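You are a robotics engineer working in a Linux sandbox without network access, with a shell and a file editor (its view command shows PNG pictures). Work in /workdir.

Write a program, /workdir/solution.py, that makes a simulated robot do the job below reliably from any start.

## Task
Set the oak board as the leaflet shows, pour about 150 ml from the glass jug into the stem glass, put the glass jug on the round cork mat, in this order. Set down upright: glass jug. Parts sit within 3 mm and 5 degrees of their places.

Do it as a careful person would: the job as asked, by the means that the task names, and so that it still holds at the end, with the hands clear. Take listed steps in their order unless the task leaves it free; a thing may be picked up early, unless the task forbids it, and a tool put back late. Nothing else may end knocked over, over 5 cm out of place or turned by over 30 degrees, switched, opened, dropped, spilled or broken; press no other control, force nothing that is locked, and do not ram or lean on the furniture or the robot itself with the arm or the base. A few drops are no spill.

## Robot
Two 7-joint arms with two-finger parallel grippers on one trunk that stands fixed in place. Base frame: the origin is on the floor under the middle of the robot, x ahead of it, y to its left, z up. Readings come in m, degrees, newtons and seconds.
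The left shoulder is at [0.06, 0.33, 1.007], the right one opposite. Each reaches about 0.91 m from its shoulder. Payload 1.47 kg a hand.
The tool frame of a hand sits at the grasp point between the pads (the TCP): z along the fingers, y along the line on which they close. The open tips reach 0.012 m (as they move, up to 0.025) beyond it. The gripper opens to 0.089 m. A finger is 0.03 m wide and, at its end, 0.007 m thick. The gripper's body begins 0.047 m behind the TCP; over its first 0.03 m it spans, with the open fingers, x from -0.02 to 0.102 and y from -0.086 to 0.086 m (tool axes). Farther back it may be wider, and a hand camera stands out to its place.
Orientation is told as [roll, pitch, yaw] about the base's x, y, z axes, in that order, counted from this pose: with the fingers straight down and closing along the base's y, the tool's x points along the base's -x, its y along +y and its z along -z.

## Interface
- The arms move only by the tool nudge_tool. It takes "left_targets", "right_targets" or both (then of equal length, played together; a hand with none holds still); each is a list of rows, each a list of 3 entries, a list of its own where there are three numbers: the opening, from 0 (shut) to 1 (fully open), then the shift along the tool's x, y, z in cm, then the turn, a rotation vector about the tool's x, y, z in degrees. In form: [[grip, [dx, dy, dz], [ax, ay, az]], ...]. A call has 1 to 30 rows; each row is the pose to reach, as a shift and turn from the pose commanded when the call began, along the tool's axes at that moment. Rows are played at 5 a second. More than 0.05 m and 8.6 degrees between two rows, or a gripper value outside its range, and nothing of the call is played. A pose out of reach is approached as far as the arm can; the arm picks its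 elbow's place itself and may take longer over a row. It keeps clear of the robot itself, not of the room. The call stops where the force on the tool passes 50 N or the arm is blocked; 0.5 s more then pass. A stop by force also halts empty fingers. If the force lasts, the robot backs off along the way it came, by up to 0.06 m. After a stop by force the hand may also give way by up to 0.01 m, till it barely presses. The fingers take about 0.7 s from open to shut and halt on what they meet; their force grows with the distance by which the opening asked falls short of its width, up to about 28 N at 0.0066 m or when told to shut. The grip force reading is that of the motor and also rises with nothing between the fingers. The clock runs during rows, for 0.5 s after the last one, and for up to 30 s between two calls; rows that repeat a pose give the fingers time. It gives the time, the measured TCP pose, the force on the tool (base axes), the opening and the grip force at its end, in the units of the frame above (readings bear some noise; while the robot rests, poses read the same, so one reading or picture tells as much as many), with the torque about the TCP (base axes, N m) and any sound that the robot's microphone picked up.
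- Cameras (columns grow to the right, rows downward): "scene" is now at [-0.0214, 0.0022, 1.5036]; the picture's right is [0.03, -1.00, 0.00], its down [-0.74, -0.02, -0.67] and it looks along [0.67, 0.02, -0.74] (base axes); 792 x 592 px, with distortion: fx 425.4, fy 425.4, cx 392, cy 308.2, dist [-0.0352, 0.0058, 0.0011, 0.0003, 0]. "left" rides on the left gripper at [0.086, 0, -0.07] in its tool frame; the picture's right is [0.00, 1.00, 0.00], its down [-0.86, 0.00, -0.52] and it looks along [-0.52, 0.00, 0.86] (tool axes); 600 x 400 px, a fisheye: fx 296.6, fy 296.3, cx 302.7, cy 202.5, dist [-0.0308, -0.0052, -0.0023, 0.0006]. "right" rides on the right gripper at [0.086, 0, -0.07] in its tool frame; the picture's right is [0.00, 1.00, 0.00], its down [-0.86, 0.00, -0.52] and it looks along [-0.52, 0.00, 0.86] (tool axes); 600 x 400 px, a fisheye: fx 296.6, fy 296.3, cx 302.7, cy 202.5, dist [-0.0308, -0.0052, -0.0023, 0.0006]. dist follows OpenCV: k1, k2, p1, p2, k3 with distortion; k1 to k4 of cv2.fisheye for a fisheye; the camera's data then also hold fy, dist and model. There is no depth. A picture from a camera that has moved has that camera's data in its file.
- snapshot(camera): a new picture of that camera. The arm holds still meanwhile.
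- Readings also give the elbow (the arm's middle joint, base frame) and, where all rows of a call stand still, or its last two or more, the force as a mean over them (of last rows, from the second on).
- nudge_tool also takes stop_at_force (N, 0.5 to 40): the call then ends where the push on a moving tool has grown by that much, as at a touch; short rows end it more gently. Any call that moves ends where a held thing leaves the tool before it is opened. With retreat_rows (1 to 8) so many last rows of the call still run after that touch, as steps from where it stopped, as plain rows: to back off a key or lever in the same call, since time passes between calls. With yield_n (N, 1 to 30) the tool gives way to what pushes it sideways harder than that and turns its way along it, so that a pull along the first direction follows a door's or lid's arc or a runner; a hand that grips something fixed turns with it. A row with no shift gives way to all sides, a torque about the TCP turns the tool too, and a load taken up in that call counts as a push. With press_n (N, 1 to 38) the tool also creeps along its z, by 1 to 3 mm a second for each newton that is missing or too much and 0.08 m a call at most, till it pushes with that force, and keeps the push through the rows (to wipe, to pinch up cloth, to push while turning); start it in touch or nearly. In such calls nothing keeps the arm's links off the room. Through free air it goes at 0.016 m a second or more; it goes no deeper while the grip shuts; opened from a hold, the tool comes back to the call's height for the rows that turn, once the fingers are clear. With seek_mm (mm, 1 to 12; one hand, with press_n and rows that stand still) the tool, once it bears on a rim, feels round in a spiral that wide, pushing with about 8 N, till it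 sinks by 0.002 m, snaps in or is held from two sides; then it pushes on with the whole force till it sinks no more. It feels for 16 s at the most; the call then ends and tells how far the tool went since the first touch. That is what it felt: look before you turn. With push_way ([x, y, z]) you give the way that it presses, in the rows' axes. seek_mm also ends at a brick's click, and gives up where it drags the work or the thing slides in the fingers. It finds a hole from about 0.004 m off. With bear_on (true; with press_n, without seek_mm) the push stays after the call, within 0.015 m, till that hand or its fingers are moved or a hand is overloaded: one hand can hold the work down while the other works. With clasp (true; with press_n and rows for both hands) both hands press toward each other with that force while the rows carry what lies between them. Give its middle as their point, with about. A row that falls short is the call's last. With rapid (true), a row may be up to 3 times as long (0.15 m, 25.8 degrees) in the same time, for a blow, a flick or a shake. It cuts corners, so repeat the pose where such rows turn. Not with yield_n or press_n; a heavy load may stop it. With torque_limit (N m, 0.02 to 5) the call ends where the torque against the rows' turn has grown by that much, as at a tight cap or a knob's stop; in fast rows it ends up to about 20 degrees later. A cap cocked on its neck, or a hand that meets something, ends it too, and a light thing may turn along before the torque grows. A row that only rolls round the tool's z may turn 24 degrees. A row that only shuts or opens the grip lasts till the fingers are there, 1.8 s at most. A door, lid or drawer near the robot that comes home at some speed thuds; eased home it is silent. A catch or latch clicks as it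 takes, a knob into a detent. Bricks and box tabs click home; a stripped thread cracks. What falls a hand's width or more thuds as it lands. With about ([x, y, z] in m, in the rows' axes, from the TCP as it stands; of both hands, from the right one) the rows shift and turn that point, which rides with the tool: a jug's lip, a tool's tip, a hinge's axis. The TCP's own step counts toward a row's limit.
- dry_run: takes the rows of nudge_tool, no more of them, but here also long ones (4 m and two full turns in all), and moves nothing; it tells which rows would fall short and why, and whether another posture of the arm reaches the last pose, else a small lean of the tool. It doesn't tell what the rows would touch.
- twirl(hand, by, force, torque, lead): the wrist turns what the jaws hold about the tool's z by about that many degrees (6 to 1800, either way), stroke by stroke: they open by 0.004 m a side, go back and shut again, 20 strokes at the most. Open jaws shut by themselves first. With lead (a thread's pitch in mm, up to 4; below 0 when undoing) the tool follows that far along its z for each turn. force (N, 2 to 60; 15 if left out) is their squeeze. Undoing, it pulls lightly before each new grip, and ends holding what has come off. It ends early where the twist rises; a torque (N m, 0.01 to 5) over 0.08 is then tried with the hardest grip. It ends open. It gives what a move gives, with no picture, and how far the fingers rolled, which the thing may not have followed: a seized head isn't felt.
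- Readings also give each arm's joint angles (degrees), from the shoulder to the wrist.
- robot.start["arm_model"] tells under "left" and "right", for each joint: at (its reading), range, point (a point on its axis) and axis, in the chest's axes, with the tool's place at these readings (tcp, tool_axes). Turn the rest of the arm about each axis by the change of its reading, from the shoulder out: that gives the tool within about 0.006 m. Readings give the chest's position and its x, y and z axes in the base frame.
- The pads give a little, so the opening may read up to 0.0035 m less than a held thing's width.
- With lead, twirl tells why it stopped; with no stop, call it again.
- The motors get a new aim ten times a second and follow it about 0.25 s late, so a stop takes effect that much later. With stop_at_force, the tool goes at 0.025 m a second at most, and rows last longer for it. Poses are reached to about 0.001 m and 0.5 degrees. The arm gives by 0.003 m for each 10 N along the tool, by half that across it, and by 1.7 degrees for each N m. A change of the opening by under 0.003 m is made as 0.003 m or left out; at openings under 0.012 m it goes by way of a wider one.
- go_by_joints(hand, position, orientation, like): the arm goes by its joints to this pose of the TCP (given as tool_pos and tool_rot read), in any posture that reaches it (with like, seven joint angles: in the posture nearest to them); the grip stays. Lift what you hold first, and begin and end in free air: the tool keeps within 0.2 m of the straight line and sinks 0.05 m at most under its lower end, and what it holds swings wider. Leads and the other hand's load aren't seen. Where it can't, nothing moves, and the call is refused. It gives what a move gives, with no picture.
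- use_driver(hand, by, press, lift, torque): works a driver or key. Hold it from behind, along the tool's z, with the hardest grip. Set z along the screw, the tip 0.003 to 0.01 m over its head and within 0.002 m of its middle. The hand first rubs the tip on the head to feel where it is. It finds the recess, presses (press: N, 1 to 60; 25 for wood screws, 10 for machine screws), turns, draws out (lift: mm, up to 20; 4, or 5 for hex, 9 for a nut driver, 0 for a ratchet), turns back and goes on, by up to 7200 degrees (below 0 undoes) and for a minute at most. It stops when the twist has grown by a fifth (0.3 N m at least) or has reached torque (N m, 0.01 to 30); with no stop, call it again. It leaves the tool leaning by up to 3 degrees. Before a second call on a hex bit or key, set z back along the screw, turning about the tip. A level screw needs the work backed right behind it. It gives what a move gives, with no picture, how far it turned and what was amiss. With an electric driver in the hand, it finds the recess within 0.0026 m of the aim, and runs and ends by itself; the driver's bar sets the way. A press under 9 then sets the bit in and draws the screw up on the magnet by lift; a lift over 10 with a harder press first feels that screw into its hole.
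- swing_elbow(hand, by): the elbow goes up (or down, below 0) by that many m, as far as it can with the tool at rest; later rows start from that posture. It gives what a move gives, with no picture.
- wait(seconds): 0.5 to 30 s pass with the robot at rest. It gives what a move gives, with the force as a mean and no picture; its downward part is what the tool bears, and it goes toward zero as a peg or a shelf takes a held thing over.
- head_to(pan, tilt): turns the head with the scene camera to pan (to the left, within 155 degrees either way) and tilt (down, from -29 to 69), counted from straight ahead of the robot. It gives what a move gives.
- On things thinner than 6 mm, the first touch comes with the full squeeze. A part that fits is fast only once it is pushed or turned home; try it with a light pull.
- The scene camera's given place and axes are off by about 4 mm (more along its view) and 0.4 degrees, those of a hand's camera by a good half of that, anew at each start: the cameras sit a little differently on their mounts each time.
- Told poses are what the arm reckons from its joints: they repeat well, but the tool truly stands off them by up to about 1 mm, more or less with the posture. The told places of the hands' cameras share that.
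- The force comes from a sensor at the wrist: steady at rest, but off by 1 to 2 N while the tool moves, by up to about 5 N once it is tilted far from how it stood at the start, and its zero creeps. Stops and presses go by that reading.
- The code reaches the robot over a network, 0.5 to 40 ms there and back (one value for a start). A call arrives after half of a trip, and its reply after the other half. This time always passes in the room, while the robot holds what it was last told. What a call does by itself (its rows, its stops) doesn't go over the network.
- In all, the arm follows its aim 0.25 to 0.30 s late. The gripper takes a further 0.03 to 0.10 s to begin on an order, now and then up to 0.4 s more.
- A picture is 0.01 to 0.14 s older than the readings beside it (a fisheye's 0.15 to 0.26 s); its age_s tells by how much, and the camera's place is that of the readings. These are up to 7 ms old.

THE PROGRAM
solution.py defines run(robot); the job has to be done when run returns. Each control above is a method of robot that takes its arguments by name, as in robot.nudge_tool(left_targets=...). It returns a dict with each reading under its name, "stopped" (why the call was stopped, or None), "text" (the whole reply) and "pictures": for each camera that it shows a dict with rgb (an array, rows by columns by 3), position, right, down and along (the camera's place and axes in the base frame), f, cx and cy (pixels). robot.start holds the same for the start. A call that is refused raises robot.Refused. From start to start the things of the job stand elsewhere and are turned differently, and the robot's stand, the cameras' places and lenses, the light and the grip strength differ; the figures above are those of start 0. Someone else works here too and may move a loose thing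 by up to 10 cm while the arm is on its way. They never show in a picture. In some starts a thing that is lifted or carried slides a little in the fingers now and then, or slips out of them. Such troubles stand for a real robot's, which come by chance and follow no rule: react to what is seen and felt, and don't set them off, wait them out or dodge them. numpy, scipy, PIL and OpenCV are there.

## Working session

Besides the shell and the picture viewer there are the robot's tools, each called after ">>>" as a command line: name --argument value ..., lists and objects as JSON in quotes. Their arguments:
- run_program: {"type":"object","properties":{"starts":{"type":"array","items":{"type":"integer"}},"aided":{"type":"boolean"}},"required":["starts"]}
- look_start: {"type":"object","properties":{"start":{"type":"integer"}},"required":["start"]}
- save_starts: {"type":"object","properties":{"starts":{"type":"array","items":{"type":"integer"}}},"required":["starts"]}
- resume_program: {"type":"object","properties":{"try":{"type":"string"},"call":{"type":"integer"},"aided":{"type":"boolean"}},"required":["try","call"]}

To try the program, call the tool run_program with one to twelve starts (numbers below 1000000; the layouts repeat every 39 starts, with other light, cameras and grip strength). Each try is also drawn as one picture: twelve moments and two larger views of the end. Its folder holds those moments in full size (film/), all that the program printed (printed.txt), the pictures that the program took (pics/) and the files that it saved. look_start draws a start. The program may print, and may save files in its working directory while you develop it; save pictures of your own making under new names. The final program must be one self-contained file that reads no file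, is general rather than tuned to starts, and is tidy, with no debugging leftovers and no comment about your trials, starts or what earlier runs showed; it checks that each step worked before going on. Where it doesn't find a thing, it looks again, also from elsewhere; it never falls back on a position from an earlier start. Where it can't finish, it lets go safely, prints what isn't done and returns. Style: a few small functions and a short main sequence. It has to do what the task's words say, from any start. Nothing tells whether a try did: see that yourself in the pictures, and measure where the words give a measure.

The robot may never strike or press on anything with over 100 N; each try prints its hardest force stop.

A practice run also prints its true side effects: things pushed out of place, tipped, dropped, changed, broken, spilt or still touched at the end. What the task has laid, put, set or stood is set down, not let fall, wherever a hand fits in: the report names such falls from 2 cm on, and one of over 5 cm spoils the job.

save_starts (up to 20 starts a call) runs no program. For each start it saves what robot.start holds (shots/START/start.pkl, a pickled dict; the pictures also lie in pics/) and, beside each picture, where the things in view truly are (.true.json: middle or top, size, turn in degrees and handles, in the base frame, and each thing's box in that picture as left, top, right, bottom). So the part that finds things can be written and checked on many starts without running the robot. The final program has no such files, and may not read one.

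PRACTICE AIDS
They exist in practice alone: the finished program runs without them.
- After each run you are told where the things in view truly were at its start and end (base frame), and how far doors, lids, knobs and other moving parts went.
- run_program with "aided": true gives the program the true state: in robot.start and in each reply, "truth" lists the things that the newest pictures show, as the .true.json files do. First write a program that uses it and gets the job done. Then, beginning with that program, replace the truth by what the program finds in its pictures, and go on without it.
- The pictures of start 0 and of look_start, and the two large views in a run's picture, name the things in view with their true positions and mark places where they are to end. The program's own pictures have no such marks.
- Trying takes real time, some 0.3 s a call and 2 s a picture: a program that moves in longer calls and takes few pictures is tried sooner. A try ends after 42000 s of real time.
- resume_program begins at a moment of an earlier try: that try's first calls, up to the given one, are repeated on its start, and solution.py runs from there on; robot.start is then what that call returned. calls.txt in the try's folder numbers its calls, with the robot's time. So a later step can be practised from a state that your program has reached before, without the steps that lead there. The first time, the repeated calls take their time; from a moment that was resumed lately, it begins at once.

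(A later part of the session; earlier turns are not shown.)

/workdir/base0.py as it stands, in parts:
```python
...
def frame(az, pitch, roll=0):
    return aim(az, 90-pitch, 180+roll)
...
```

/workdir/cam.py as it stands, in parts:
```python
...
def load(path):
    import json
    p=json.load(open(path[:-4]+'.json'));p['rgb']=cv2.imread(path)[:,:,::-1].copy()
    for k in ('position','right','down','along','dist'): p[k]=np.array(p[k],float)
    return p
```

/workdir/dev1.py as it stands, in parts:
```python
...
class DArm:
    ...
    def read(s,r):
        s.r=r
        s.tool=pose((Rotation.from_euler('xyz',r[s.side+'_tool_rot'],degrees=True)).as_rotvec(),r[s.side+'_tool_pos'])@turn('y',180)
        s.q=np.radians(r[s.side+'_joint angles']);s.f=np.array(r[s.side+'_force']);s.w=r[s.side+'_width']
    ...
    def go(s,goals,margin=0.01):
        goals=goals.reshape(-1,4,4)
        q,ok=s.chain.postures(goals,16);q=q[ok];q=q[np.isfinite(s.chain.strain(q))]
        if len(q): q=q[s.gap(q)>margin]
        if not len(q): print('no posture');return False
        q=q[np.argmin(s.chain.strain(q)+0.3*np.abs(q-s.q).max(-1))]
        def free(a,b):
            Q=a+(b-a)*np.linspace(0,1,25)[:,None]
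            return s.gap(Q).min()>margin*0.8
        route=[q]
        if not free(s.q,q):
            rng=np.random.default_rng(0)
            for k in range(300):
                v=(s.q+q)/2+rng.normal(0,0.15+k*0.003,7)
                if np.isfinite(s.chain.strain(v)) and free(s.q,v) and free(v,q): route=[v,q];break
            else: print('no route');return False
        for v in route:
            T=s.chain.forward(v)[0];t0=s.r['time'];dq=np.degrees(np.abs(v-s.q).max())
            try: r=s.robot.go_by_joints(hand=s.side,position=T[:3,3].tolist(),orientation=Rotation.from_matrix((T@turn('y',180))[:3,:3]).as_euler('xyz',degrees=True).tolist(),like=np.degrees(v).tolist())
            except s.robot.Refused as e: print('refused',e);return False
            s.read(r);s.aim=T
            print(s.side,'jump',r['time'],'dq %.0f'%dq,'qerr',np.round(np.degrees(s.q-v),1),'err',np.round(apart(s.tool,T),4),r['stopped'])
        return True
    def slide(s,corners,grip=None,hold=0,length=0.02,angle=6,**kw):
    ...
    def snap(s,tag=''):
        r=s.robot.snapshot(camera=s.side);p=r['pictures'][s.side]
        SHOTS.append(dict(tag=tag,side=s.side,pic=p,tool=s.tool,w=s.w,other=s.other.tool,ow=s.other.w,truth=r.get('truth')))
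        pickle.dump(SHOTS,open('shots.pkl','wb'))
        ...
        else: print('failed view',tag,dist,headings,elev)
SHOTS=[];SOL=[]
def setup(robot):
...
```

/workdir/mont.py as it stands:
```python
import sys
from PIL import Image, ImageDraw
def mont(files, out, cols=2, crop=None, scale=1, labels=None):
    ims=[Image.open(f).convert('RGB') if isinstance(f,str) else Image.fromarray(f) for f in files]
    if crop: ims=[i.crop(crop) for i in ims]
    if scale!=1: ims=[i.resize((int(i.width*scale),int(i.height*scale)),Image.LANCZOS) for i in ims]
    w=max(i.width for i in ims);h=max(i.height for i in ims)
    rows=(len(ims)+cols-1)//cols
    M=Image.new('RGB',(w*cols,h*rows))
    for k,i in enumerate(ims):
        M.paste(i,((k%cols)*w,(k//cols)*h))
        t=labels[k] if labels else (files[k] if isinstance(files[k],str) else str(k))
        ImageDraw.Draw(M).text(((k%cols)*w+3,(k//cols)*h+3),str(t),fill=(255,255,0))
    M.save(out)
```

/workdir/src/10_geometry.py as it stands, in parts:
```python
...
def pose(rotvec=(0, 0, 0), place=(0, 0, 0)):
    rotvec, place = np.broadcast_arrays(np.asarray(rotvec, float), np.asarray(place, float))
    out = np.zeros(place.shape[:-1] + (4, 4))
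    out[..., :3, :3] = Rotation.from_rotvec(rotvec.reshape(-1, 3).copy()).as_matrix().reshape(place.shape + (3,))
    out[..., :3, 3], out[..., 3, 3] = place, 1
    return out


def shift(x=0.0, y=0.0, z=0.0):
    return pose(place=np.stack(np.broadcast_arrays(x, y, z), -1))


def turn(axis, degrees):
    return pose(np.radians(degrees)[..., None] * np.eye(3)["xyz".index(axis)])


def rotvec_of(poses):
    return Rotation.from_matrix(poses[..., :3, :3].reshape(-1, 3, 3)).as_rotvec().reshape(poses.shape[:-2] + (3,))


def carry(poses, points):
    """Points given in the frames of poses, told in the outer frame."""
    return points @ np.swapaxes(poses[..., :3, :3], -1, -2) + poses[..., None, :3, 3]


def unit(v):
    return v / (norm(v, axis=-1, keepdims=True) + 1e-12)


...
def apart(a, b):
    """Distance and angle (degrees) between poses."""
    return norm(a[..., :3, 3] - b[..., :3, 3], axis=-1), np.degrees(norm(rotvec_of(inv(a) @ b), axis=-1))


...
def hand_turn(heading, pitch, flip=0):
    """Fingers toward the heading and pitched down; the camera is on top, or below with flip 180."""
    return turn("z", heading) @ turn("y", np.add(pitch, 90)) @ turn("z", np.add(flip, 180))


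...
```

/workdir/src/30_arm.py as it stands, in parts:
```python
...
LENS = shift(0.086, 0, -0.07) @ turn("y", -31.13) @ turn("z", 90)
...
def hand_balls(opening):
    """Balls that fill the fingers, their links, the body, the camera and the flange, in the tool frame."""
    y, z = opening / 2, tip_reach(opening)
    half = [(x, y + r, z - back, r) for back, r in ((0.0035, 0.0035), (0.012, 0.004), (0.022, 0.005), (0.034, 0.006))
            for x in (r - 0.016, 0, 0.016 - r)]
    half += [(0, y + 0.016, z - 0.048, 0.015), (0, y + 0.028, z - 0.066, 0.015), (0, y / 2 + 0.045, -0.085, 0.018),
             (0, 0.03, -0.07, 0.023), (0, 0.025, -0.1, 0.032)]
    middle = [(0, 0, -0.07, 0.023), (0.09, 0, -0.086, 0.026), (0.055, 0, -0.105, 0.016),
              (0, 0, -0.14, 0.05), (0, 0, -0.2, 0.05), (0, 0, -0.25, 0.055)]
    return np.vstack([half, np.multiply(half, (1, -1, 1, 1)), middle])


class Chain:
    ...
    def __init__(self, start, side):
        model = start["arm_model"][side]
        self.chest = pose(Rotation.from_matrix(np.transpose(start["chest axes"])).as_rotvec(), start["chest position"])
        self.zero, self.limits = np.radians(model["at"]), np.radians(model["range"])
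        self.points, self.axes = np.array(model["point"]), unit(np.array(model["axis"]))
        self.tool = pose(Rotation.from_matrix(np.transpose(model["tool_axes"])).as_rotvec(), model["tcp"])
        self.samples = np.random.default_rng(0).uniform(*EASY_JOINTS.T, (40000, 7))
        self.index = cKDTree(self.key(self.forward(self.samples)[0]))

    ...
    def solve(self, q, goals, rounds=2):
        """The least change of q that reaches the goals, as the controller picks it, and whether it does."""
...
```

View /workdir/v/a.png

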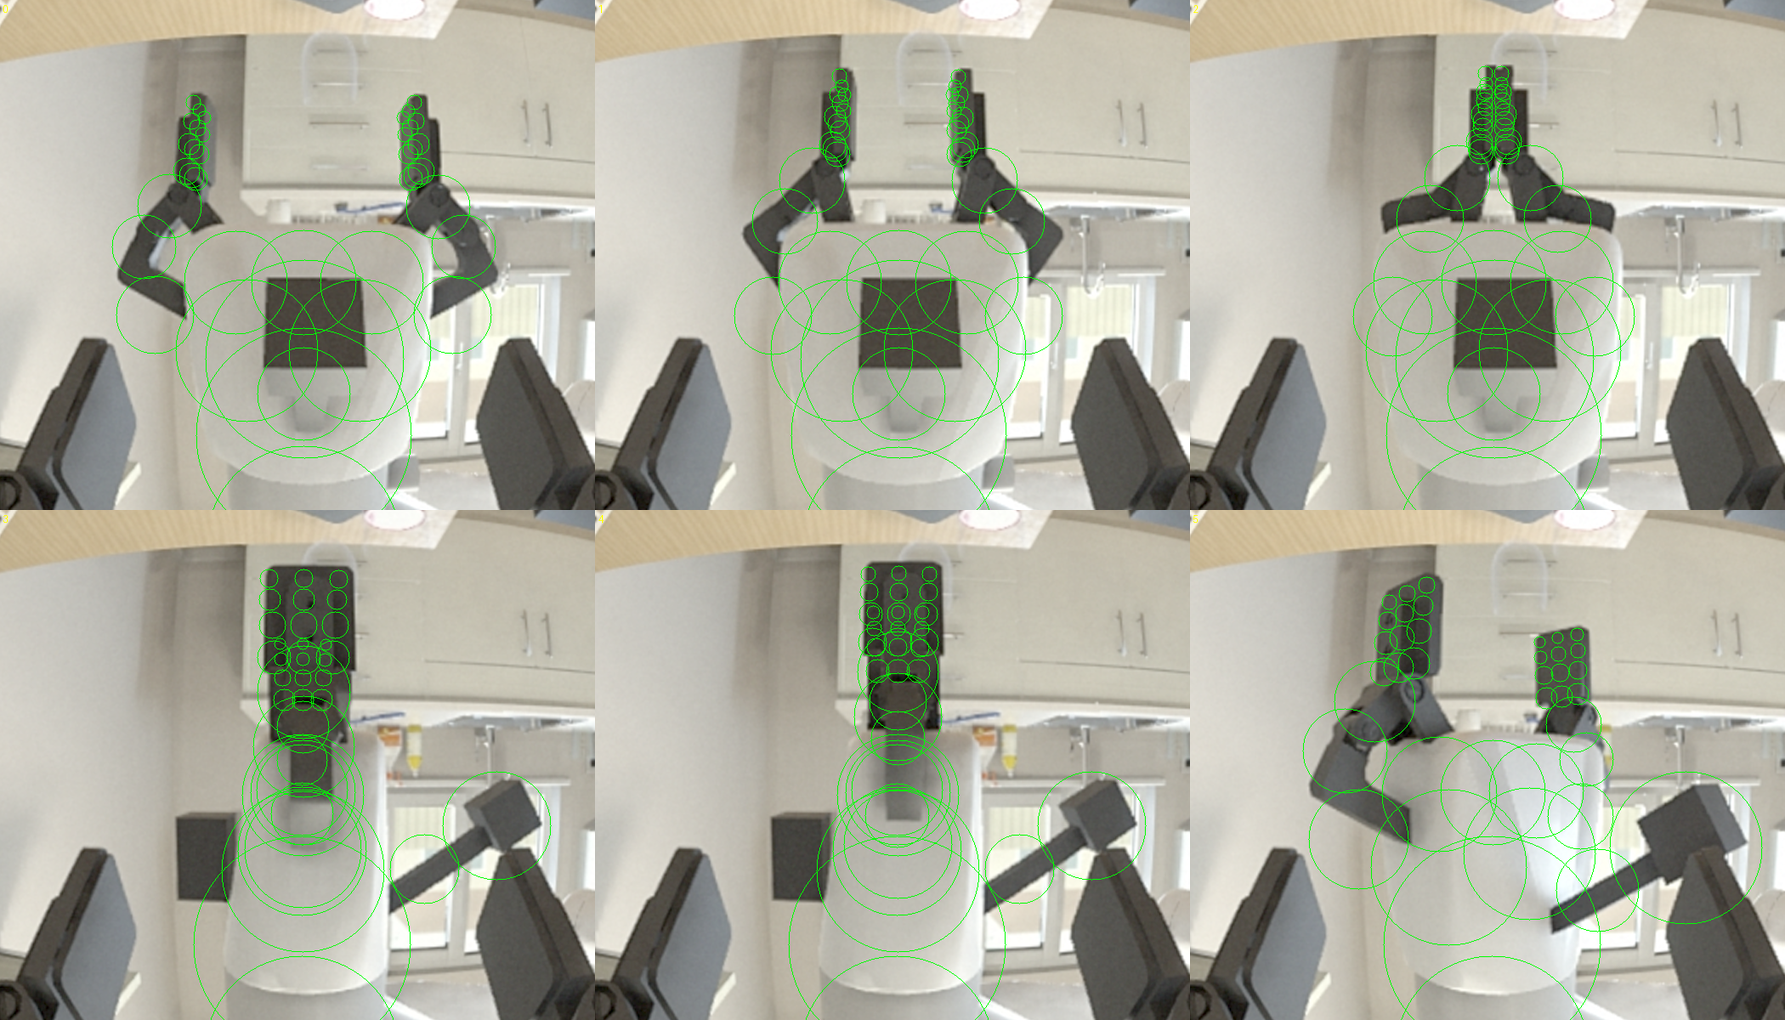

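```bash
cd /workdir; python3 - <<'E'
s=open('src/30_arm.py').read()
s=s.replace("((0.0035, 0.0035), (0.012, 0.004), (0.022, 0.005), (0.034, 0.006))","((0.003, 0.0035), (0.014, 0.0055), (0.025, 0.006), (0.036, 0.006))")
s=s.replace("(0, y + 0.016, z - 0.048, 0.015), (0, y + 0.028, z - 0.066, 0.015), (0, y / 2 + 0.045, -0.085, 0.018),","(0, y + 0.016, z - 0.052, 0.017), (0, 0.8 * y + 0.037, z - 0.072, 0.017), (0, y / 2 + 0.045, -0.08, 0.016),")
s=s.replace("""(0.055, 0, -0.105, 0.016),
""","""(0.055, 0, -0.105, 0.016), (-0.04, 0, -0.098, 0.028),
""")
open('src/30_arm.py','w').write(s)
E
cat > src/20_vision.py <<'E'

# ---------------------------------------------------------------- seeing

class View:
    """A picture with its camera. The fix corrects the told pose of the camera."""

    def __init__(self, picture, fix=np.eye(4)):
        axes = np.column_stack([picture["right"], picture["down"], picture["along"]])
        self.pose = pose(Rotation.from_matrix(axes).as_rotvec(), picture["position"]) @ fix
        self.focal, self.centre = np.array([picture["f"], picture["fy"]]), np.array([picture["cx"], picture["cy"]])
        self.bend, self.fisheye = picture["dist"], picture["model"] == "fisheye"
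        self.rgb = cv2.GaussianBlur(picture["rgb"].astype(np.float32), (0, 0), 0.6)
        self.free = cv2.erode(np.float32(cv2.blur(self.rgb, (5, 5)).max(-1) > 6), np.ones((9, 9)))

    def pixels(self, local):
        """Pixels of points given in the camera's frame."""
        x, y, z = np.moveaxis(local, -1, 0)
        k = self.bend
        if self.fisheye:
            radius = np.hypot(x, y) + 1e-12
            angle = np.minimum(np.arctan2(radius, z), 1.5)
            scale = angle * np.polyval([k[3], k[2], k[1], k[0], 1], angle ** 2) / radius
            return np.stack([x * scale, y * scale], -1) * self.focal + self.centre
        x, y = x / np.maximum(z, 0.02), y / np.maximum(z, 0.02)
        square = x * x + y * y
        scale = np.polyval([k[4], k[1], k[0], 1], square) + 2 * k[2] * y + 2 * k[3] * x
        return np.stack([x * scale + k[3] * square, y * scale + k[2] * square], -1) * self.focal + self.centre

    def project(self, points):
        return self.pixels((points - self.pose[:3, 3]) @ self.pose[:3, :3])


def sample(image, pixels):
    flat = pixels.reshape(-1, 2).astype(np.float32)
    padded = np.resize(flat, (len(flat) // 1024 + 1, 1024, 2))
    values = cv2.remap(image, padded, None, cv2.INTER_LINEAR).reshape((-1,) + image.shape[2:])
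    return values[:len(flat)].reshape(pixels.shape[:-1] + image.shape[2:])


def edge_strength(view, pixels, normals, contrasts, offsets):
    """How strong an edge of the expected contrast (zero: any) is at offsets along each normal."""
    along = normals[..., ::-1] * (1, -1)
    spots = pixels[..., None, :] + offsets[:, None] * normals[..., None, :]
    inner, outer = (sum(sample(view.rgb, spots + (side * normals + t * along)[..., None, :]) for t in (-1.2, 0, 1.2))
                    for side in (-0.8, 0.8))
    step = 2 * (inner - outer) / (inner + outer + 120)
    signed = np.maximum(0, np.sum(step * contrasts[..., None, :], -1))
    sharp = np.where(contrasts.any(-1)[..., None], signed, norm(step, axis=-1))
    return sharp * (inner + outer + 120).mean(-1) / (inner + outer + 120).mean((-1, -2))[..., None]


def trace(view, shape, placed):
    """A shape's outline, placed in the camera's frame: points, pixels, outward normals and contrasts."""
    points, tangents, contrasts = shape.outline(inv(placed)[:3, 3])
    pixels = view.pixels(carry(placed, points))
    normals = unit(view.pixels(carry(placed, points + 1e-4 * tangents)) - pixels)[:, ::-1] * (-1, 1)
    seen = sample(view.free, pixels) > 0.99
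    return points[seen], pixels[seen], normals[seen], contrasts[seen]


def align(sights, place, spread, spans=(5, 3, 2, 1.2, 1.2)):
    """Fit parameters so that shapes lie on the edges in their views.

    sights are pairs of a view and a shape, place(x, view, shape) gives a shape's pose in the camera's
    frame, spread tells how far each parameter may be off. Gives x and the share of outline that was found.
    """
    spread = np.asarray(spread, float)
    x, share = np.zeros(len(spread)), 0.0
    for span in spans:
        offsets = np.arange(-2 * span, 2 * span + 0.01, 0.1 if span < 2 else 0.5)
        rows, misses, weights = [], [], []
        for view, shape in sights:
            points, pixels, normals, contrasts = trace(view, shape, place(x * spread, view, shape))
            strength = edge_strength(view, pixels, normals, contrasts, offsets)
            peak = (strength >= np.roll(strength, 1, 1)) & (strength > np.roll(strength, -1, 1))
            peak[:, [0, -1]] = False
            worth = peak * strength ** 2 / (strength ** 2 + shape.faint ** 2)
            best = np.argmax(worth * strength ** 0.5 * np.exp(-0.5 * (offsets / span) ** 2), 1)
            moved = np.array([place((x + 0.01 * e) * spread, view, shape) for e in np.eye(len(x))])
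            rows.append(100 * np.sum((view.pixels(carry(moved, points)) - pixels) * normals, -1).T)
            misses.append(offsets[best])
            weights.append(worth[np.arange(len(best)), best])
        rows, misses, weights = map(np.concatenate, (rows, misses, weights))
        step = np.zeros(len(x))
        for slack in (span, span / 2, span / 3, span / 3):
            trust = weights / (1 + ((misses - rows @ step) / slack) ** 2) ** 2
            step = np.linalg.solve(rows.T * trust @ rows + np.eye(len(x)), rows.T * trust @ misses - x)
        x = x + step
        share = np.sum(weights * (np.abs(misses - rows @ step) < 0.9)) / (len(weights) + 5)
    return x * spread, share


def nudge_of(x):
    """The small motion with shift x[:3] and turn x[3:] (degrees)."""
    return pose(np.radians(x[3:6]), x[:3])


ANY, DARKER = (0, 0, 0), (-0.58, -0.58, -0.58)


def circle(radius, z=0.0, count=48, centre=(0, 0)):
    """Points and tangents of a level circle, counter-clockwise as seen from above."""
    a = (np.arange(count) + 0.5) * 2 * np.pi / count
    return (np.column_stack([centre[0] + radius * np.cos(a), centre[1] + radius * np.sin(a), np.full(count, z)]),
            np.column_stack([-np.sin(a), np.cos(a), 0 * a]))


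def line(a, b, count=8):
    t = (np.arange(count)[:, None] + 0.5) / count
    return a + t * np.subtract(b, a), np.tile(unit(np.subtract(b, a)), (count, 1))


class Drawing:
    """A shape whose outline is the same from everywhere: strokes of (points, tangents, contrast)."""

    def __init__(self, strokes, faint=0.08):
        self.faint = faint
        self.parts = [np.concatenate([np.broadcast_to(s[i], s[0].shape) for s in strokes]) for i in range(3)]

    def outline(self, eye):
        return self.parts

E
cat > lib.py <<'E'
import glob,pickle,sys,os,time
for _f in sorted(glob.glob('/workdir/src/*.py')): exec(compile(open(_f).read(),_f,'exec'))
from mont import mont
np.set_printoptions(precision=3,suppress=True,linewidth=200)
def overlay(view,items,scale=2,crop=None,gamma=1):
    im=cv2.resize(np.clip(view.rgb,0,255),None,fx=scale,fy=scale,interpolation=cv2.INTER_CUBIC)
    im=(255*(np.clip(im,0,255)/255.)**gamma).astype(np.uint8);allp=[]
    for shape,T in items:
        pts,px,n,c=trace(view,shape,inv(view.pose)@T)
        for p,m in zip((px+0.5)*scale-0.5,n):
            cv2.line(im,tuple((p*16).astype(int)),tuple(((p+m*2.5)*16).astype(int)),(0,255,255),1,cv2.LINE_AA,4)
        allp.append(px)
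    if crop:
        c=np.concatenate(allp);c=((c.min(0)+c.max(0))/2*scale).astype(int) if len(c) else np.array([300,200])*scale
        im=np.pad(im,((crop,crop),(crop,crop),(0,0)));im=im[c[1]:c[1]+2*crop,c[0]:c[0]+2*crop]
    return im
E
cat > cal1.py <<'E'
from lib import *
S=pickle.load(open('runs/005_start15/shots.pkl','rb'))
H={'glass':(-100,0,69.7),'red':(-44,56,9),'green':(-44,-56,9),'ses':(0,40,41),'hemp':(62,40,41),'chia':(124,40,41),'scoop':(-4,-38,13.2),'berry':(50,-38,33.5),'goji':(112,-34,55)}
def holes(H,z=0): return Drawing([(*circle(d/2000,z,int(12+d*0.7),(x/1000,y/1000)),DARKER) for x,y,d in H.values()])
BD=holes(H)
V=[]
for s in S:
    v=View(s['pic']);v.side=s['side'];v.tag=s['tag'];v.tool=s['tool'];V.append(v)
B0=shift(0.569,0.011,0.764)@turn('z',-87)
def place(x,v,sh): return inv(v.pose@nudge_of(x[4:10] if v.side=='left' else x[10:16]))@B0@shift(*x[:3])@turn('z',x[3])
x,share=align([(v,BD) for v in V[2:14]],place,[0.003,0.003,0.003,1]+[0.003]*3+[0.3]*3+[0.003]*3+[0.3]*3)
B=B0@shift(*x[:3])@turn('z',x[3]);FIX={'left':nudge_of(x[4:10]),'right':nudge_of(x[10:16])}
for v in V: v.told=v.pose;v.pose=v.pose@FIX[v.side]
if __name__=='__main__':
    print(x[:3]*1000,x[3],'\n',x[4:7]*1000,x[7:10],'\n',x[10:13]*1000,x[13:],share)
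    for v in V[2:14]:
        y,sh=align([(v,BD)],lambda x,v,s:inv(v.pose)@B@shift(*x),[0.003]*3)
        m=inv(LENS)@inv(v.tool)@v.told;m2=inv(LENS)@inv(v.tool)@v.pose
        print(v.side,y*1000,round(sh,2),'told mount',m[:3,3]*1000,np.degrees(rotvec_of(m)),'true',m2[:3,3]*1000,np.degrees(rotvec_of(m2)))
        v.pose=B@shift(*-y)@inv(B)@v.pose
    for n,(a,b,d) in H.items():
        y,sh=align([(v,holes({n:(0,0,d)})) for v in V[2:14]],lambda x,v,s:inv(v.pose)@B@shift(a/1000+x[0],b/1000+x[1])@np.diag([1+x[2],1+x[2],1,1]),[0.003,0.003,0.1],(2,1.2,1.2))
        print(n,a+y[0]*1000,b+y[1]*1000,d*(1+y[2]),sh)
    mont([overlay(V[i],[(BD,B),(holes(H,-0.018),B)],3)[200:1000,300:1500] for i in (5,)],'v/a.png',1)
E
python3 cal1.py
```

```text
[ 0.368 -0.439  1.404] -0.3409908656145473 
 [-0.247 -1.208 -3.086] [-0.304  0.555  0.018] 
 [-0.268  1.209 -3.724] [ 0.061 -0.022 -0.131] 0.7806731058633564
left [2.067 0.852 1.545] 0.96 told mount [ 0.822  1.23  -0.509] [-0.067 -0.015 -0.107] true [ 0.573  0.018 -3.594] [-0.371  0.541 -0.09 ]
left [0.041 0.074 0.547] 0.94 told mount [-1.424 -0.433 -0.551] [ 0.003 -0.016 -0.071] true [-1.672 -1.641 -3.637] [-0.301  0.539 -0.053]
left [ 0.032  0.376 -0.023] 0.94 told mount [ 1.144 -0.032  0.128] [ 0.01  -0.015 -0.091] true [ 0.895 -1.239 -2.959] [-0.294  0.54  -0.073]
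left [ 0.048 -0.116 -0.85 ] 0.94 told mount [ 0.554 -0.597  0.082] [ 0.053  0.036 -0.048] true [ 0.304 -1.803 -3.005] [-0.251  0.592 -0.03 ]
left [0.319 0.548 1.247] 0.94 told mount [-0.358  1.612  0.017] [-0.06   0.014 -0.061] true [-0.607  0.401 -3.068] [-0.364  0.569 -0.044]
left [ 0.273 -0.597  0.143] 0.97 told mount [-1.296  0.309 -0.356] [-0.004 -0.019 -0.091] true [-1.544 -0.899 -3.442] [-0.308  0.537 -0.073]
right [ 0.29  -0.075 -0.202] 0.96 told mount [-0.045  0.512  0.027] [-0.073  0.057 -0.048] true [-0.316  1.717 -3.698] [-0.012  0.035 -0.18 ]
right [ 0.034 -0.024  0.34 ] 0.94 told mount [0.343 0.448 0.001] [ 0.024 -0.057 -0.008] true [ 0.079  1.659 -3.723] [ 0.085 -0.078 -0.139]
right [-0.134 -0.256  0.195] 0.86 told mount [-0.463  0.322  0.183] [-0.029 -0.012 -0.051] true [-0.729  1.53  -3.542] [ 0.032 -0.033 -0.182]
right [-0.731 -0.12  -0.115] 0.94 told mount [-0.41   0.019  0.027] [-0.05   0.004 -0.006] true [-0.679  1.225 -3.698] [ 0.011 -0.018 -0.137]
right [-0.55  -0.257  0.146] 0.96 told mount [0.098 0.705 0.4  ] [-0.031  0.06  -0.056] true [-0.173  1.912 -3.325] [ 0.03   0.038 -0.188]
right [ 0.8   -1.094 -0.865] 0.96 told mount [ 0.374  0.137 -0.069] [-0.038 -0.078 -0.065] true [ 0.113  1.344 -3.794] [ 0.023 -0.099 -0.196]
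glass -99.99580224138587 -0.004275581405932853 69.7461460689741 0.9356020642276102
red -44.06371046192606 55.9293412472967 8.708472709573286 0.9706182068363828
green -44.03239815573062 -56.01833004128583 8.872658254443712 0.9667509029822454
ses -0.019578565996451202 39.977663385583604 40.931639491038894 0.9734704635887966
hemp 61.97697956157228 39.97526159757556 40.96352764948632 0.9744136344615281
chia 124.0728533129249 40.00866385839112 40.98644823999567 0.8386116966081993
scoop -4.055543256710579 -38.02413477625485 13.041915267159906 0.970220748613329
berry 49.99818473083788 -37.97146067960493 33.45669659708069 0.9696219530759435
goji 112.04395066871938 -33.97400610502008 54.94062306910451 0.9605040991850486
```

View /workdir/v/a.png

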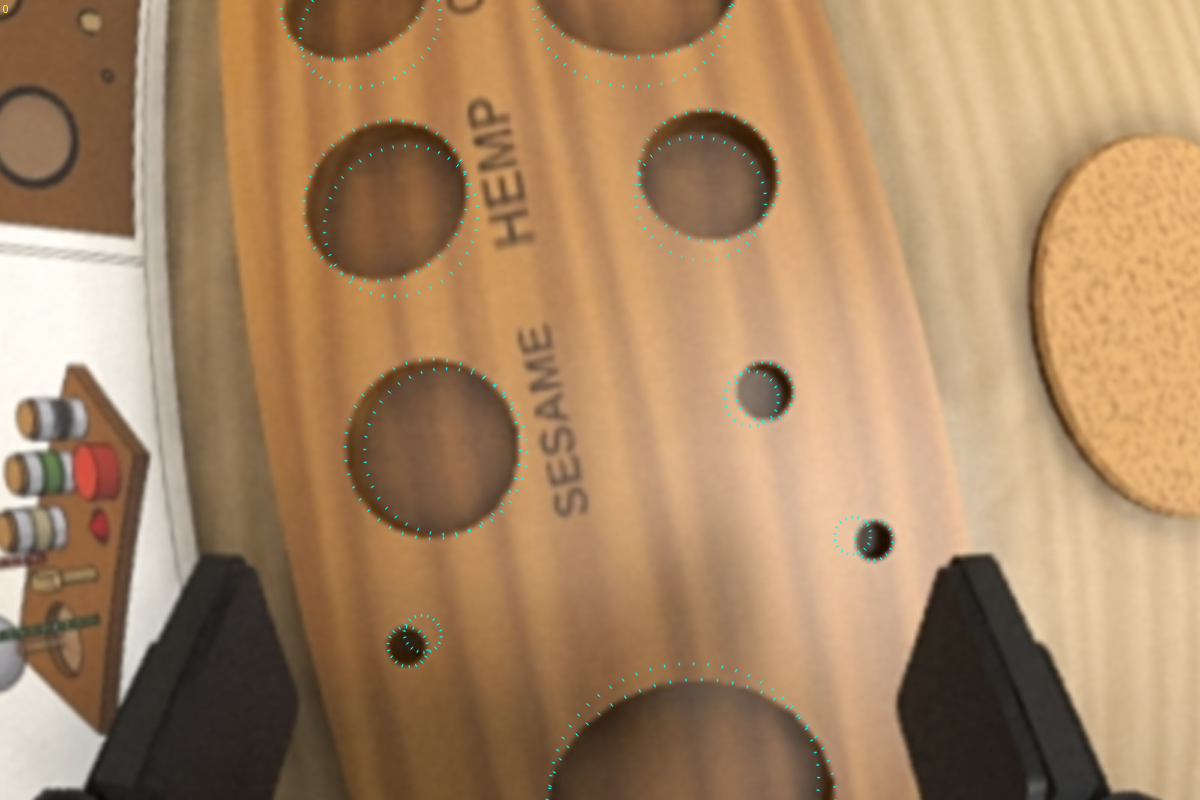

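```bash
cd /workdir; python3 - <<'E'
s=open('dev1.py').read()
s=s.replace("""        r=s.robot.snapshot(camera=s.side);p=""","""        t0=s.tool;s.read(s.robot.wait(seconds=0.5));t1=s.tool
        if VERB: s.read(s.robot.wait(seconds=0.5));print('settle',np.round(apart(t0,t1),4),np.round(apart(t1,s.tool),4),'off',np.round(apart(s.aim,s.tool),4))
        r=s.robot.snapshot(camera=s.side);p=""").replace("SHOTS=[];","VERB=True;SHOTS=[];")
s=s.replace("            print(s.side,'jump'","            if r['stopped']: print(s.side,'jump'")
open('dev1.py','w').write(s)
E
cat src/10_geometry.py src/30_arm.py dev1.py > solution.py; cat >> solution.py <<'E'
def run(robot):
    L,R,C=setup(robot)
    L.snap('start');R.snap('start')
    HL,HR=shift(0.35,0.55,1.1)@hand_turn(30,80,np.array([0,180])),shift(0.35,-0.55,1.1)@hand_turn(-30,80,np.array([0,180]))
    R.go(HR);L.go(HL)
    B=C('oak')+[0,0,0.012];ALL=np.arange(0,360,15)
    for a,H,sg in ((L,HL,-1),(R,HR,1)):
        for d,az,el,ro in [(0.25,0,75,(180,)),(0.25,sg*60,55,(0,180)),(0.2,sg*100,85,(180,)),(0.3,0,80,(0,)),(0.2,sg*100,85,(0,)),(0.28,sg*10,40,(0,180)),(0.18,sg*30,35,(180,)),(0.25,sg*50,30,(90,270))]:
            a.view(B,d,az,el,'board',ro)
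        a.go(H)
    if abs(B[0]-0.569)<0.002:
        L.go(shift(0.6,0,0.92)@hand_turn(0,70,180))
        for y,z in [(0,0.785),(-0.12,0.785),(-0.06,0.87),(-0.09,0.90)]:
            tg=np.array([0.75+(z-0.885)*0.36,y,z])
            L.slide([pose(place=tg)@hand_turn(0,25,180)@turn('z',90)@shift(z=-0.135)@inv(LENS)]);L.snap('leaf')
    print(robot.wait(seconds=1)['text'])
E
```

```text
(no output)
```

>>> run_program --starts '[15,14,21]' --aided true

```text
start 15: the program ran to its end; ended at 123 s after 93 calls; force stops 0; side effects: none; picture: runs/006_start15/film.png
truly, at the start (base frame, m): oak board middle [0.569, 0.011, 0.752], turned -87.0 degrees; stem glass middle [0.469, 0.448, 0.833], turned 53.0 degrees; jar of sesame seeds middle [0.525, -0.335, 0.79], turned 147.0 degrees; jar of hemp seeds middle [0.535, -0.263, 0.79], turned -73.0 degrees; jar of chia seeds middle [0.393, -0.388, 0.79], turned 32.0 degrees; covered dish of goji berries middle [0.447, -0.275, 0.77], turned -115.0 degrees; garnish strawberry middle [0.409, -0.179, 0.761], turned 92.0 degrees; wooden seed scoop middle [0.375, -0.268, 0.762], turned 90.0 degrees; red paper straw middle [0.561, 0.303, 0.759], turned 143.0 degrees; green paper straw middle [0.529, 0.327, 0.759], turned 143.0 degrees; glass jug middle [0.388, 0.341, 0.808], turned 143.0 degrees; round cork mat top [0.388, 0.014, 0.748], turned -75.0 degrees
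truly, at the end (base frame, m): oak board middle [0.569, 0.011, 0.752], turned -87.0 degrees; stem glass middle [0.469, 0.448, 0.833], turned 53.0 degrees; jar of sesame seeds middle [0.525, -0.335, 0.79], turned 147.0 degrees; jar of hemp seeds middle [0.535, -0.263, 0.79], turned -73.0 degrees; jar of chia seeds middle [0.393, -0.388, 0.79], turned 32.0 degrees; covered dish of goji berries middle [0.447, -0.275, 0.77], turned -115.0 degrees; garnish strawberry middle [0.409, -0.179, 0.761], turned 92.0 degrees; wooden seed scoop middle [0.375, -0.268, 0.762], turned 90.0 degrees; glass jug middle [0.388, 0.341, 0.808], turned 143.0 degrees; round cork mat top [0.388, 0.014, 0.748], turned -75.0 degrees; serving leaflet middle [0.779, -0.003, 0.873], turned -90.0 degrees; dark grey board middle [0.465, -0.294, 0.749], turned -88.0 degrees; round cork mat middle [0.388, 0.014, 0.744], turned -75.0 degrees
settle [0. 0.] [0. 0.] off [0. 0.]
settle [0. 0.] [0. 0.] off [0. 0.]
settle [0.0002 0.    ] [0. 0.] off [0.001 0.07 ]
settle [0.0005 0.    ] [0. 0.] off [0.0007 0.2022]
settle [0.0001 0.1   ] [0. 0.] off [0.0004 0.17  ]
settle [0.0016 0.2236] [0.0001 0.    ] off [0.0005 0.2492]
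settle [0.0007 0.1   ] [0.0001 0.    ] off [0.0003 0.1221]
settle [0.0006 0.1   ] [0.0001 0.    ] off [0.0004 0.03  ]
settle [0.0009 0.1   ] [0.0001 0.    ] off [0.0004 0.2625]
settle [0.0003 0.1   ] [0.0001 0.    ] off [0.0005 0.2528]
settle [0.0002 0.1   ] [0.0001 0.    ] off [0.0013 0.206 ]
settle [0.0009 0.2124] [0. 0.] off [0.0013 0.0813]
settle [0. 0.] [0. 0.] off [0.0005 0.13  ]
settle [0.0007 0.1   ] [0.0001 0.    ] off [0.0004 0.164 ]
settle [0.0004 0.    ] [0. 0.] off [0.0004 0.1221]
settle [0.0004 0.1   ] [0. 0.] off [0.0004 0.2061]
settle [0.0004 0.1   ] [0. 0.] off [0.0004 0.07  ]
settle [0.0004 0.1875] [0. 0.] off [0.0005 0.1401]
settle [0. 0.] [0. 0.] off [0.0006 0.179 ]
settle [0.0008 0.1   ] [0.0001 0.    ] off [0.0006 0.2706]
settle [0.0002 0.    ] [0.0001 0.    ] off [2.000e-04 2.706e-01]
settle [0.0005 0.1414] [0. 0.] off [0.0006 0.2706]
time: 123.4
left_tool_pos: [0.743, -0.0896, 0.9469]
left_tool_rot: [0.1, -33.9, 0.2]
left_force: [-0.6, 0.2, 0.7]
left_mean force: [-0.78, 0.44, 0.56]
left_ft_torque: [-0.02, -0.02, -0.03]
left_width: 0.0888
left_finger_force: 0.0
left_joint angles: [36.2, 54.8, -0.6, 49.5, -24.8, 50.1, -132.1]
left_elbow: [0.2781, 0.171, 1.133]
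right_tool_pos: [0.3501, -0.5499, 1.1005]
right_tool_rot: [-0.2, -10.1, -29.9]
right_force: [-0.2, -0.5, 0.0]
right_mean force: [-0.14, -0.54, -0.07]
right_ft_torque: [0.07, -0.03, 0.02]
right_width: 0.0888
right_finger_force: 0.0
right_joint angles: [35.2, -52.5, -43.5, 122.8, -38.7, 90.1, -151.1]
right_elbow: [-0.0898, -0.4801, 1.216]
chest position: [0.0, -0.0002, 1.007]
chest axes: [[1.0, 0.0, 0.0], [0.0, 1.0, 0.0], [0.0, 0.0, 1.0]]
head pan, tilt: [5.0, 52.9]

start 14: the program ran to its end; ended at 73 s after 60 calls; force stops 0; side effects: none; picture: runs/006_start14/film.png
truly, at the start (base frame, m): oak board middle [0.668, -0.027, 0.752], turned -80.0 degrees; stem glass middle [0.483, 0.398, 0.833], turned 89.0 degrees; jar of sesame seeds middle [0.527, -0.407, 0.79], turned 86.0 degrees; jar of hemp seeds middle [0.62, -0.289, 0.79], turned -85.0 degrees; jar of chia seeds middle [0.656, -0.384, 0.79], turned -65.0 degrees; covered dish of goji berries middle [0.547, -0.478, 0.77], turned 115.0 degrees; garnish strawberry middle [0.477, -0.544, 0.751], turned 60.0 degrees; wooden seed scoop middle [0.47, -0.36, 0.762], turned 87.0 degrees; red paper straw middle [0.642, 0.334, 0.759], turned 179.0 degrees; green paper straw middle [0.602, 0.335, 0.759], turned 179.0 degrees; glass jug middle [0.48, 0.263, 0.808], turned 179.0 degrees; round cork mat top [0.484, -0.127, 0.748], turned -91.0 degrees
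truly, at the end (base frame, m): oak board middle [0.668, -0.027, 0.752], turned -80.0 degrees; stem glass middle [0.483, 0.398, 0.833], turned 89.0 degrees; jar of sesame seeds middle [0.527, -0.407, 0.79], turned 86.0 degrees; jar of hemp seeds middle [0.62, -0.289, 0.79], turned -85.0 degrees; jar of chia seeds middle [0.656, -0.384, 0.79], turned -65.0 degrees; covered dish of goji berries middle [0.547, -0.478, 0.77], turned 115.0 degrees; garnish strawberry middle [0.477, -0.544, 0.751], turned 60.0 degrees; wooden seed scoop middle [0.47, -0.36, 0.762], turned 87.0 degrees; red paper straw middle [0.642, 0.334, 0.759], turned 179.0 degrees; green paper straw middle [0.602, 0.335, 0.759], turned 179.0 degrees; glass jug middle [0.48, 0.263, 0.808], turned 179.0 degrees; round cork mat top [0.484, -0.127, 0.748], turned -91.0 degrees; dark grey board middle [0.559, -0.391, 0.749], turned -91.0 degrees
settle [0.0001 0.1   ] [0.0001 0.    ] off [0.0001 0.1   ]
settle [0.0001 0.    ] [0. 0.] off [0.0001 0.    ]
no posture
failed view board 0.25 0 75
settle [0.0003 0.0828] [0.0001 0.    ] off [0.0003 0.2146]
no posture
failed view board 0.2 -100 85
settle [0.0003 0.0829] [0.0001 0.    ] off [0.0005 0.2609]
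settle [5.00e-04 5.65e-01] [0.0002 0.1   ] off [0.0004 0.2464]
settle [0.0003 0.2168] [0.0001 0.    ] off [0.0002 0.03  ]
settle [0.0003 0.1   ] [0. 0.] off [0.0004 0.2768]
settle [1.000e-04 1.575e-01] [0.  0.1] off [0.0002 0.1128]
no posture
failed view board 0.25 0 75
settle [0.0005 0.1237] [0.0001 0.1   ] off [0.0003 0.2078]
no posture
failed view board 0.2 100 85
settle [0.0006 0.    ] [0.0001 0.    ] off [0.0004 0.1568]
settle [0.0001 0.    ] [0.0001 0.    ] off [0.0004 0.3081]
settle [0.0007 0.217 ] [0.0001 0.    ] off [0.0005 0.1221]
settle [0.0005 0.1   ] [0. 0.] off [0.0003 0.1972]
settle [0.0003 0.1   ] [0. 0.] off [0.0003 0.1631]
time: 73.1
left_tool_pos: [0.3499, 0.5498, 1.1]
left_tool_rot: [0.2, -10.0, 29.9]
left_force: [0.2, 0.1, -0.3]
left_mean force: [0.15, 0.11, -0.32]
left_ft_torque: [-0.01, 0.0, -0.01]
left_width: 0.0888
left_finger_force: 0.0
left_joint angles: [35.4, -52.6, -43.6, 122.8, -38.7, 90.2, -151.1]
left_elbow: [-0.0898, 0.4808, 1.2149]
right_tool_pos: [0.3502, -0.5495, 1.1002]
right_tool_rot: [0.0, 10.2, 150.0]
right_force: [-0.1, 0.0, 0.4]
right_mean force: [-0.03, 0.06, 0.39]
right_ft_torque: [0.01, 0.0, 0.0]
right_width: 0.0888
right_finger_force: 0.1
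right_joint angles: [-38.1, -30.4, 0.1, 126.1, 1.6, 74.2, -8.3]
right_elbow: [-0.021, -0.266, 1.2859]
chest position: [0.0, 0.0001, 1.0069]
chest axes: [[1.0, 0.0, 0.0], [0.0, 1.0, 0.0], [0.0, 0.0, 1.0]]
head pan, tilt: [-3.5, 49.7]

start 21: the program ran to its end; ended at 65 s after 51 calls; force stops 0; side effects: none; picture: runs/006_start21/film.png
truly, at the start (base frame, m): oak board middle [0.778, 0.064, 0.752], turned -91.0 degrees; stem glass middle [0.591, 0.468, 0.833], turned 112.0 degrees; jar of sesame seeds middle [0.692, -0.362, 0.79], turned -129.0 degrees; jar of hemp seeds middle [0.687, -0.186, 0.79], turned 55.0 degrees; jar of chia seeds middle [0.586, -0.32, 0.79], turned -20.0 degrees; covered dish of goji berries middle [0.597, -0.126, 0.767], turned 134.0 degrees; garnish strawberry middle [0.645, -0.28, 0.761], turned -67.0 degrees; wooden seed scoop middle [0.598, -0.232, 0.762], turned 95.0 degrees; red paper straw middle [0.762, 0.472, 0.759], turned -158.0 degrees; green paper straw middle [0.725, 0.457, 0.759], turned -158.0 degrees; glass jug middle [0.641, 0.343, 0.808], turned -158.0 degrees; round cork mat top [0.581, -0.008, 0.748], turned -96.0 degrees
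truly, at the end (base frame, m): oak board middle [0.778, 0.064, 0.752], turned -91.0 degrees; stem glass middle [0.591, 0.468, 0.833], turned 112.0 degrees; jar of sesame seeds middle [0.692, -0.362, 0.79], turned -129.0 degrees; jar of hemp seeds middle [0.687, -0.186, 0.79], turned 55.0 degrees; jar of chia seeds middle [0.586, -0.32, 0.79], turned -20.0 degrees; covered dish of goji berries middle [0.597, -0.126, 0.767], turned 134.0 degrees; garnish strawberry middle [0.645, -0.28, 0.761], turned -67.0 degrees; wooden seed scoop middle [0.598, -0.232, 0.762], turned 95.0 degrees; red paper straw middle [0.762, 0.472, 0.759], turned -158.0 degrees; green paper straw middle [0.725, 0.457, 0.759], turned -158.0 degrees; glass jug middle [0.641, 0.343, 0.808], turned -158.0 degrees; round cork mat top [0.581, -0.008, 0.748], turned -96.0 degrees
settle [0. 0.] [0.  0.1] off [0.  0.1]
settle [0. 0.] [0. 0.] off [0. 0.]
no posture
failed view board 0.25 0 75
no posture
failed view board 0.25 -60 55
no posture
failed view board 0.2 -100 85
settle [0.     0.0826] [0. 0.] off [0.0003 0.2557]
no posture
failed view board 0.2 -100 85
settle [0.0004 0.1024] [0.  0.1] off [0.0002 0.1912]
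settle [0.0011 0.1091] [0.0001 0.    ] off [0.0002 0.1044]
settle [0.0005 0.1   ] [0.0001 0.    ] off [3.000e-04 3.382e-01]
no posture
failed view board 0.25 0 75
settle [0.0003 0.228 ] [0.0001 0.    ] off [0.0005 0.1889]
no posture
failed view board 0.2 100 85
settle [0.0005 0.0825] [0.0001 0.    ] off [0.0007 0.2989]
no posture
failed view board 0.2 100 85
settle [0.0001 0.1   ] [0. 0.] off [2.000e-04 3.048e-01]
settle [0.0003 0.1   ] [0.0001 0.    ] off [1.000e-04 1.131e-01]
settle [0.0008 0.1   ] [0.0001 0.    ] off [0.0004 0.1519]
time: 65.4
left_tool_pos: [0.35, 0.5501, 1.1003]
left_tool_rot: [0.1, 10.0, -149.8]
left_force: [-0.1, -0.2, 0.1]
left_mean force: [-0.07, -0.16, 0.03]
left_ft_torque: [0.02, 0.0, 0.0]
left_width: 0.0889
left_finger_force: 0.0
left_joint angles: [-38.4, -30.1, 0.2, 125.8, 1.7, 74.5, -8.4]
left_elbow: [-0.0199, 0.267, 1.287]
right_tool_pos: [0.35, -0.5504, 1.1001]
right_tool_rot: [-0.1, -9.9, -30.1]
right_force: [-0.2, 0.0, 0.6]
right_mean force: [-0.14, 0.04, 0.29]
right_ft_torque: [0.01, -0.01, 0.02]
right_width: 0.0889
right_finger_force: 0.1
right_joint angles: [35.3, -52.3, -43.7, 122.7, -38.5, 90.1, -151.1]
right_elbow: [-0.0902, -0.4802, 1.216]
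chest position: [-0.0001, -0.0, 1.007]
chest axes: [[1.0, 0.0, 0.0], [0.0, 1.0, 0.0], [0.0, 0.0, 1.0]]
head pan, tilt: [4.5, 46.1]
```

```bash
cd /workdir
cat > cal2.py <<'E'
from lib import *
H={'glass':(-100,0,69.75),'red':(-44,56,8.9),'green':(-44,-56,8.9),'ses':(0,40,41),'hemp':(62,40,41),'chia':(124,40,41),'scoop':(-4,-38,13.0),'berry':(50,-38,33.5),'goji':(112,-34,55)}
def holes(H,z=0): return Drawing([(*circle(d/2000,z,int(12+d*0.7),(x/1000,y/1000)),DARKER) for x,y,d in H.values()])
BD=holes(H)
def calib(run,verbose=True):
    S=pickle.load(open(f'runs/{run}/shots.pkl','rb'))
    V=[]
    for s in S:
        v=View(s['pic']);v.side=s['side'];v.tag=s['tag'];v.tool=s['tool'];v.w=s['w'];V.append(v)
    t=[x for x in S[2]['truth'] if 'oak' in x['name']][0]
    B0=shift(*t['centre'][:2],0.764)@turn('z',t['yaw'])
    def place(x,v,sh): return inv(v.pose@nudge_of(x[4:10] if v.side=='left' else x[10:16]))@B0@shift(*x[:3])@turn('z',x[3])
    W=[v for v in V if v.tag=='board']
    x,share=align([(v,BD) for v in W],place,[0.003,0.003,0.003,1]+[0.003]*3+[0.3]*3+[0.003]*3+[0.3]*3)
    B=B0@shift(*x[:3])@turn('z',x[3]);FIX={'left':nudge_of(x[4:10]),'right':nudge_of(x[10:16])}
    for v in V: v.told=v.pose;v.pose=v.pose@FIX[v.side]
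    if verbose:
        print(run,x[:3]*1000,x[3],'\n',x[4:7]*1000,x[7:10],'\n',x[10:13]*1000,x[13:],share)
        for v in W:
            y,sh=align([(v,BD)],lambda x,v,s:inv(v.pose)@B@shift(*x),[0.003]*3)
            m=inv(LENS)@inv(v.tool)@v.told
            print(v.side,y*1000,round(sh,2),'told mount',m[:3,3]*1000,np.degrees(rotvec_of(m)))
    return V,B,FIX
if __name__=='__main__':
    np.set_printoptions(precision=2)
    for r in ('006_start15','006_start14','006_start21'): V,B,F=calib(r)
    V,B,F=calib('006_start15',False)
    L=[cv2.resize(np.uint8(v.rgb[::-1,::-1]),None,fx=3,fy=3,interpolation=cv2.INTER_CUBIC)[300:900,550:1250] for v in V if v.tag=='leaf']
    mont(L[:3]+[cv2.resize(np.uint8(255*(V[5].rgb[235:375,90:230]/255)**0.6),None,fx=4.2,fy=4.2,interpolation=cv2.INTER_CUBIC)],'v/a.png',2)
E
python3 cal2.py
```

```text
006_start15 [ 0.3  -0.02  0.17] -0.5423858489748695 
 [ 3.38 -2.24 -0.74] [-0.49 -0.3   0.26] 
 [-1.58  0.59 -2.44] [-0.11  0.2   0.01] 0.8576881570602051
left [ 0.23  0.18 -0.29] 0.94 told mount [-1.2  -0.33 -0.49] [ 0.04 -0.04 -0.02]
left [ 1.85  0.   -0.52] 0.95 told mount [1.33 0.11 0.27] [ 0.01  0.04 -0.05]
left [ 0.15  0.34 -0.06] 0.94 told mount [-0.52  1.73 -0.3 ] [-0.02 -0.02 -0.02]
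left [0.35 0.62 0.03] 0.97 told mount [ 1.09  1.03 -0.54] [-0.07  0.09 -0.05]
left [ 0.33  0.27 -0.82] 0.96 told mount [ 0.65 -0.82 -0.35] [ 0.05 -0.01 -0.07]
left [1.34 0.19 0.17] 0.96 told mount [-1.47  0.01 -0.66] [-0.02  0.07 -0.07]
left [ 0.7   0.07 -0.02] 0.91 told mount [-1.29  0.63 -0.45] [ 0.03  0.01 -0.12]
left [ 2.62  1.21 -0.04] 0.88 told mount [0.26 1.65 0.26] [-0.    0.01 -0.07]
right [-0.4  -0.19  0.16] 0.94 told mount [0.11 0.36 0.09] [ 0.01 -0.05 -0.12]
right [-0.13 -0.39  0.06] 0.85 told mount [-0.17  0.45  0.22] [-0.11  0.   -0.02]
right [-0.21 -0.08  0.05] 0.96 told mount [0.32 0.44 0.26] [ 0.06  0.04 -0.06]
right [-0.4  -0.24  0.09] 0.96 told mount [-0.18  0.68 -0.07] [-0.07  0.01 -0.03]
right [-0.04  0.07  0.22] 0.93 told mount [0.   0.53 0.13] [-0.09 -0.04 -0.01]
right [-0.06 -0.26 -0.25] 0.96 told mount [ 0.08  0.39 -0.26] [ 0.03 -0.05 -0.06]
right [ 0.06 -0.15  0.04] 0.95 told mount [-0.27  0.41 -0.04] [ 0.05  0.08 -0.05]
right [-0.16 -0.1  -0.  ] 0.97 told mount [0.09 0.63 0.  ] [-0.03  0.02 -0.09]
006_start14 [-1.12  0.88 -1.45] 0.06868508991335591 
 [-0.8   0.85 -0.1 ] [-0.1  -0.07 -0.23] 
 [ 1.58  0.01 -1.28] [-0.15  0.11  0.2 ] 0.7827645592734536
left [-0.26 -0.14  0.05] 0.95 told mount [-0.23  1.35 -0.84] [-0.06  0.03  0.03]
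left [-1.24 -0.29 -0.44] 0.94 told mount [-1.33  1.04 -0.33] [-0.02  0.    0.04]
left [-1.09 -0.96 -0.46] 0.95 told mount [ 1.01  1.47 -0.4 ] [-0.05  0.03  0.06]
left [-0.76  0.24 -0.27] 0.95 told mount [ 1.21  0.55 -0.79] [0.08 0.03 0.06]
left [ 0.02 -0.14  0.04] 0.93 told mount [ 1.06  0.07 -0.9 ] [ 0.02 -0.01  0.03]
left [-0.33  0.36 -0.07] 0.93 told mount [-0.37 -0.22 -1.61] [ 0.03 -0.13 -0.  ]
right [0.14 0.77 0.28] 0.9 told mount [ 0.16 -0.01 -0.07] [0.03 0.04 0.11]
right [ 1.24 -0.21 -0.78] 0.96 told mount [0.29 0.34 0.23] [-0.03 -0.08  0.06]
right [ 0.41 -0.32 -0.46] 0.94 told mount [0.13 0.6  0.03] [ 0.01 -0.04  0.01]
right [ 0.48  0.42 -0.28] 0.96 told mount [0.09 0.74 0.02] [-0.   -0.03  0.08]
right [-0.21  0.15 -0.15] 0.96 told mount [-0.02  0.42  0.12] [0.04 0.01 0.03]
right [0.52 0.48 0.22] 0.96 told mount [-0.18  0.34 -0.19] [-0.01 -0.04  0.06]
006_start21 [ 0.4  -0.37  0.51] -0.43919647639559173 
 [ 2.27  0.91 -0.03] [-0.19 -0.04 -0.22] 
 [ 0.2  -0.74 -0.17] [-0.07  0.27 -0.29] 0.9388319331793197
left [0.06 0.09 0.02] 0.95 told mount [ 1.5   0.64 -0.4 ] [ 0.01 -0.03  0.01]
left [ 0.42 -0.09  0.02] 0.96 told mount [ 1.37  0.46 -0.09] [ 0.06 -0.07 -0.  ]
left [ 0.03 -0.12  0.02] 0.95 told mount [-1.32  1.09  0.25] [-0.01  0.    0.05]
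left [ 0.82  0.06 -0.55] 0.95 told mount [0.96 1.54 0.73] [0.06 0.   0.08]
right [0.27 0.13 0.17] 0.86 told mount [-0.13  0.56 -0.05] [ 0.06  0.   -0.02]
right [-0.32  0.22 -0.06] 0.94 told mount [0.01 0.84 0.1 ] [ 0.03 -0.05  0.04]
right [-0.47  0.11  0.12] 0.95 told mount [ 0.06  0.27 -0.3 ] [-0.04  0.02 -0.02]
right [ 0.01 -0.15  0.06] 0.94 told mount [ 0.1   0.11 -0.45] [-0.03  0.03  0.01]
right [-0.26 -0.09  0.1 ] 0.96 told mount [-0.23  0.59  0.04] [-0.01 -0.06 -0.06]
```

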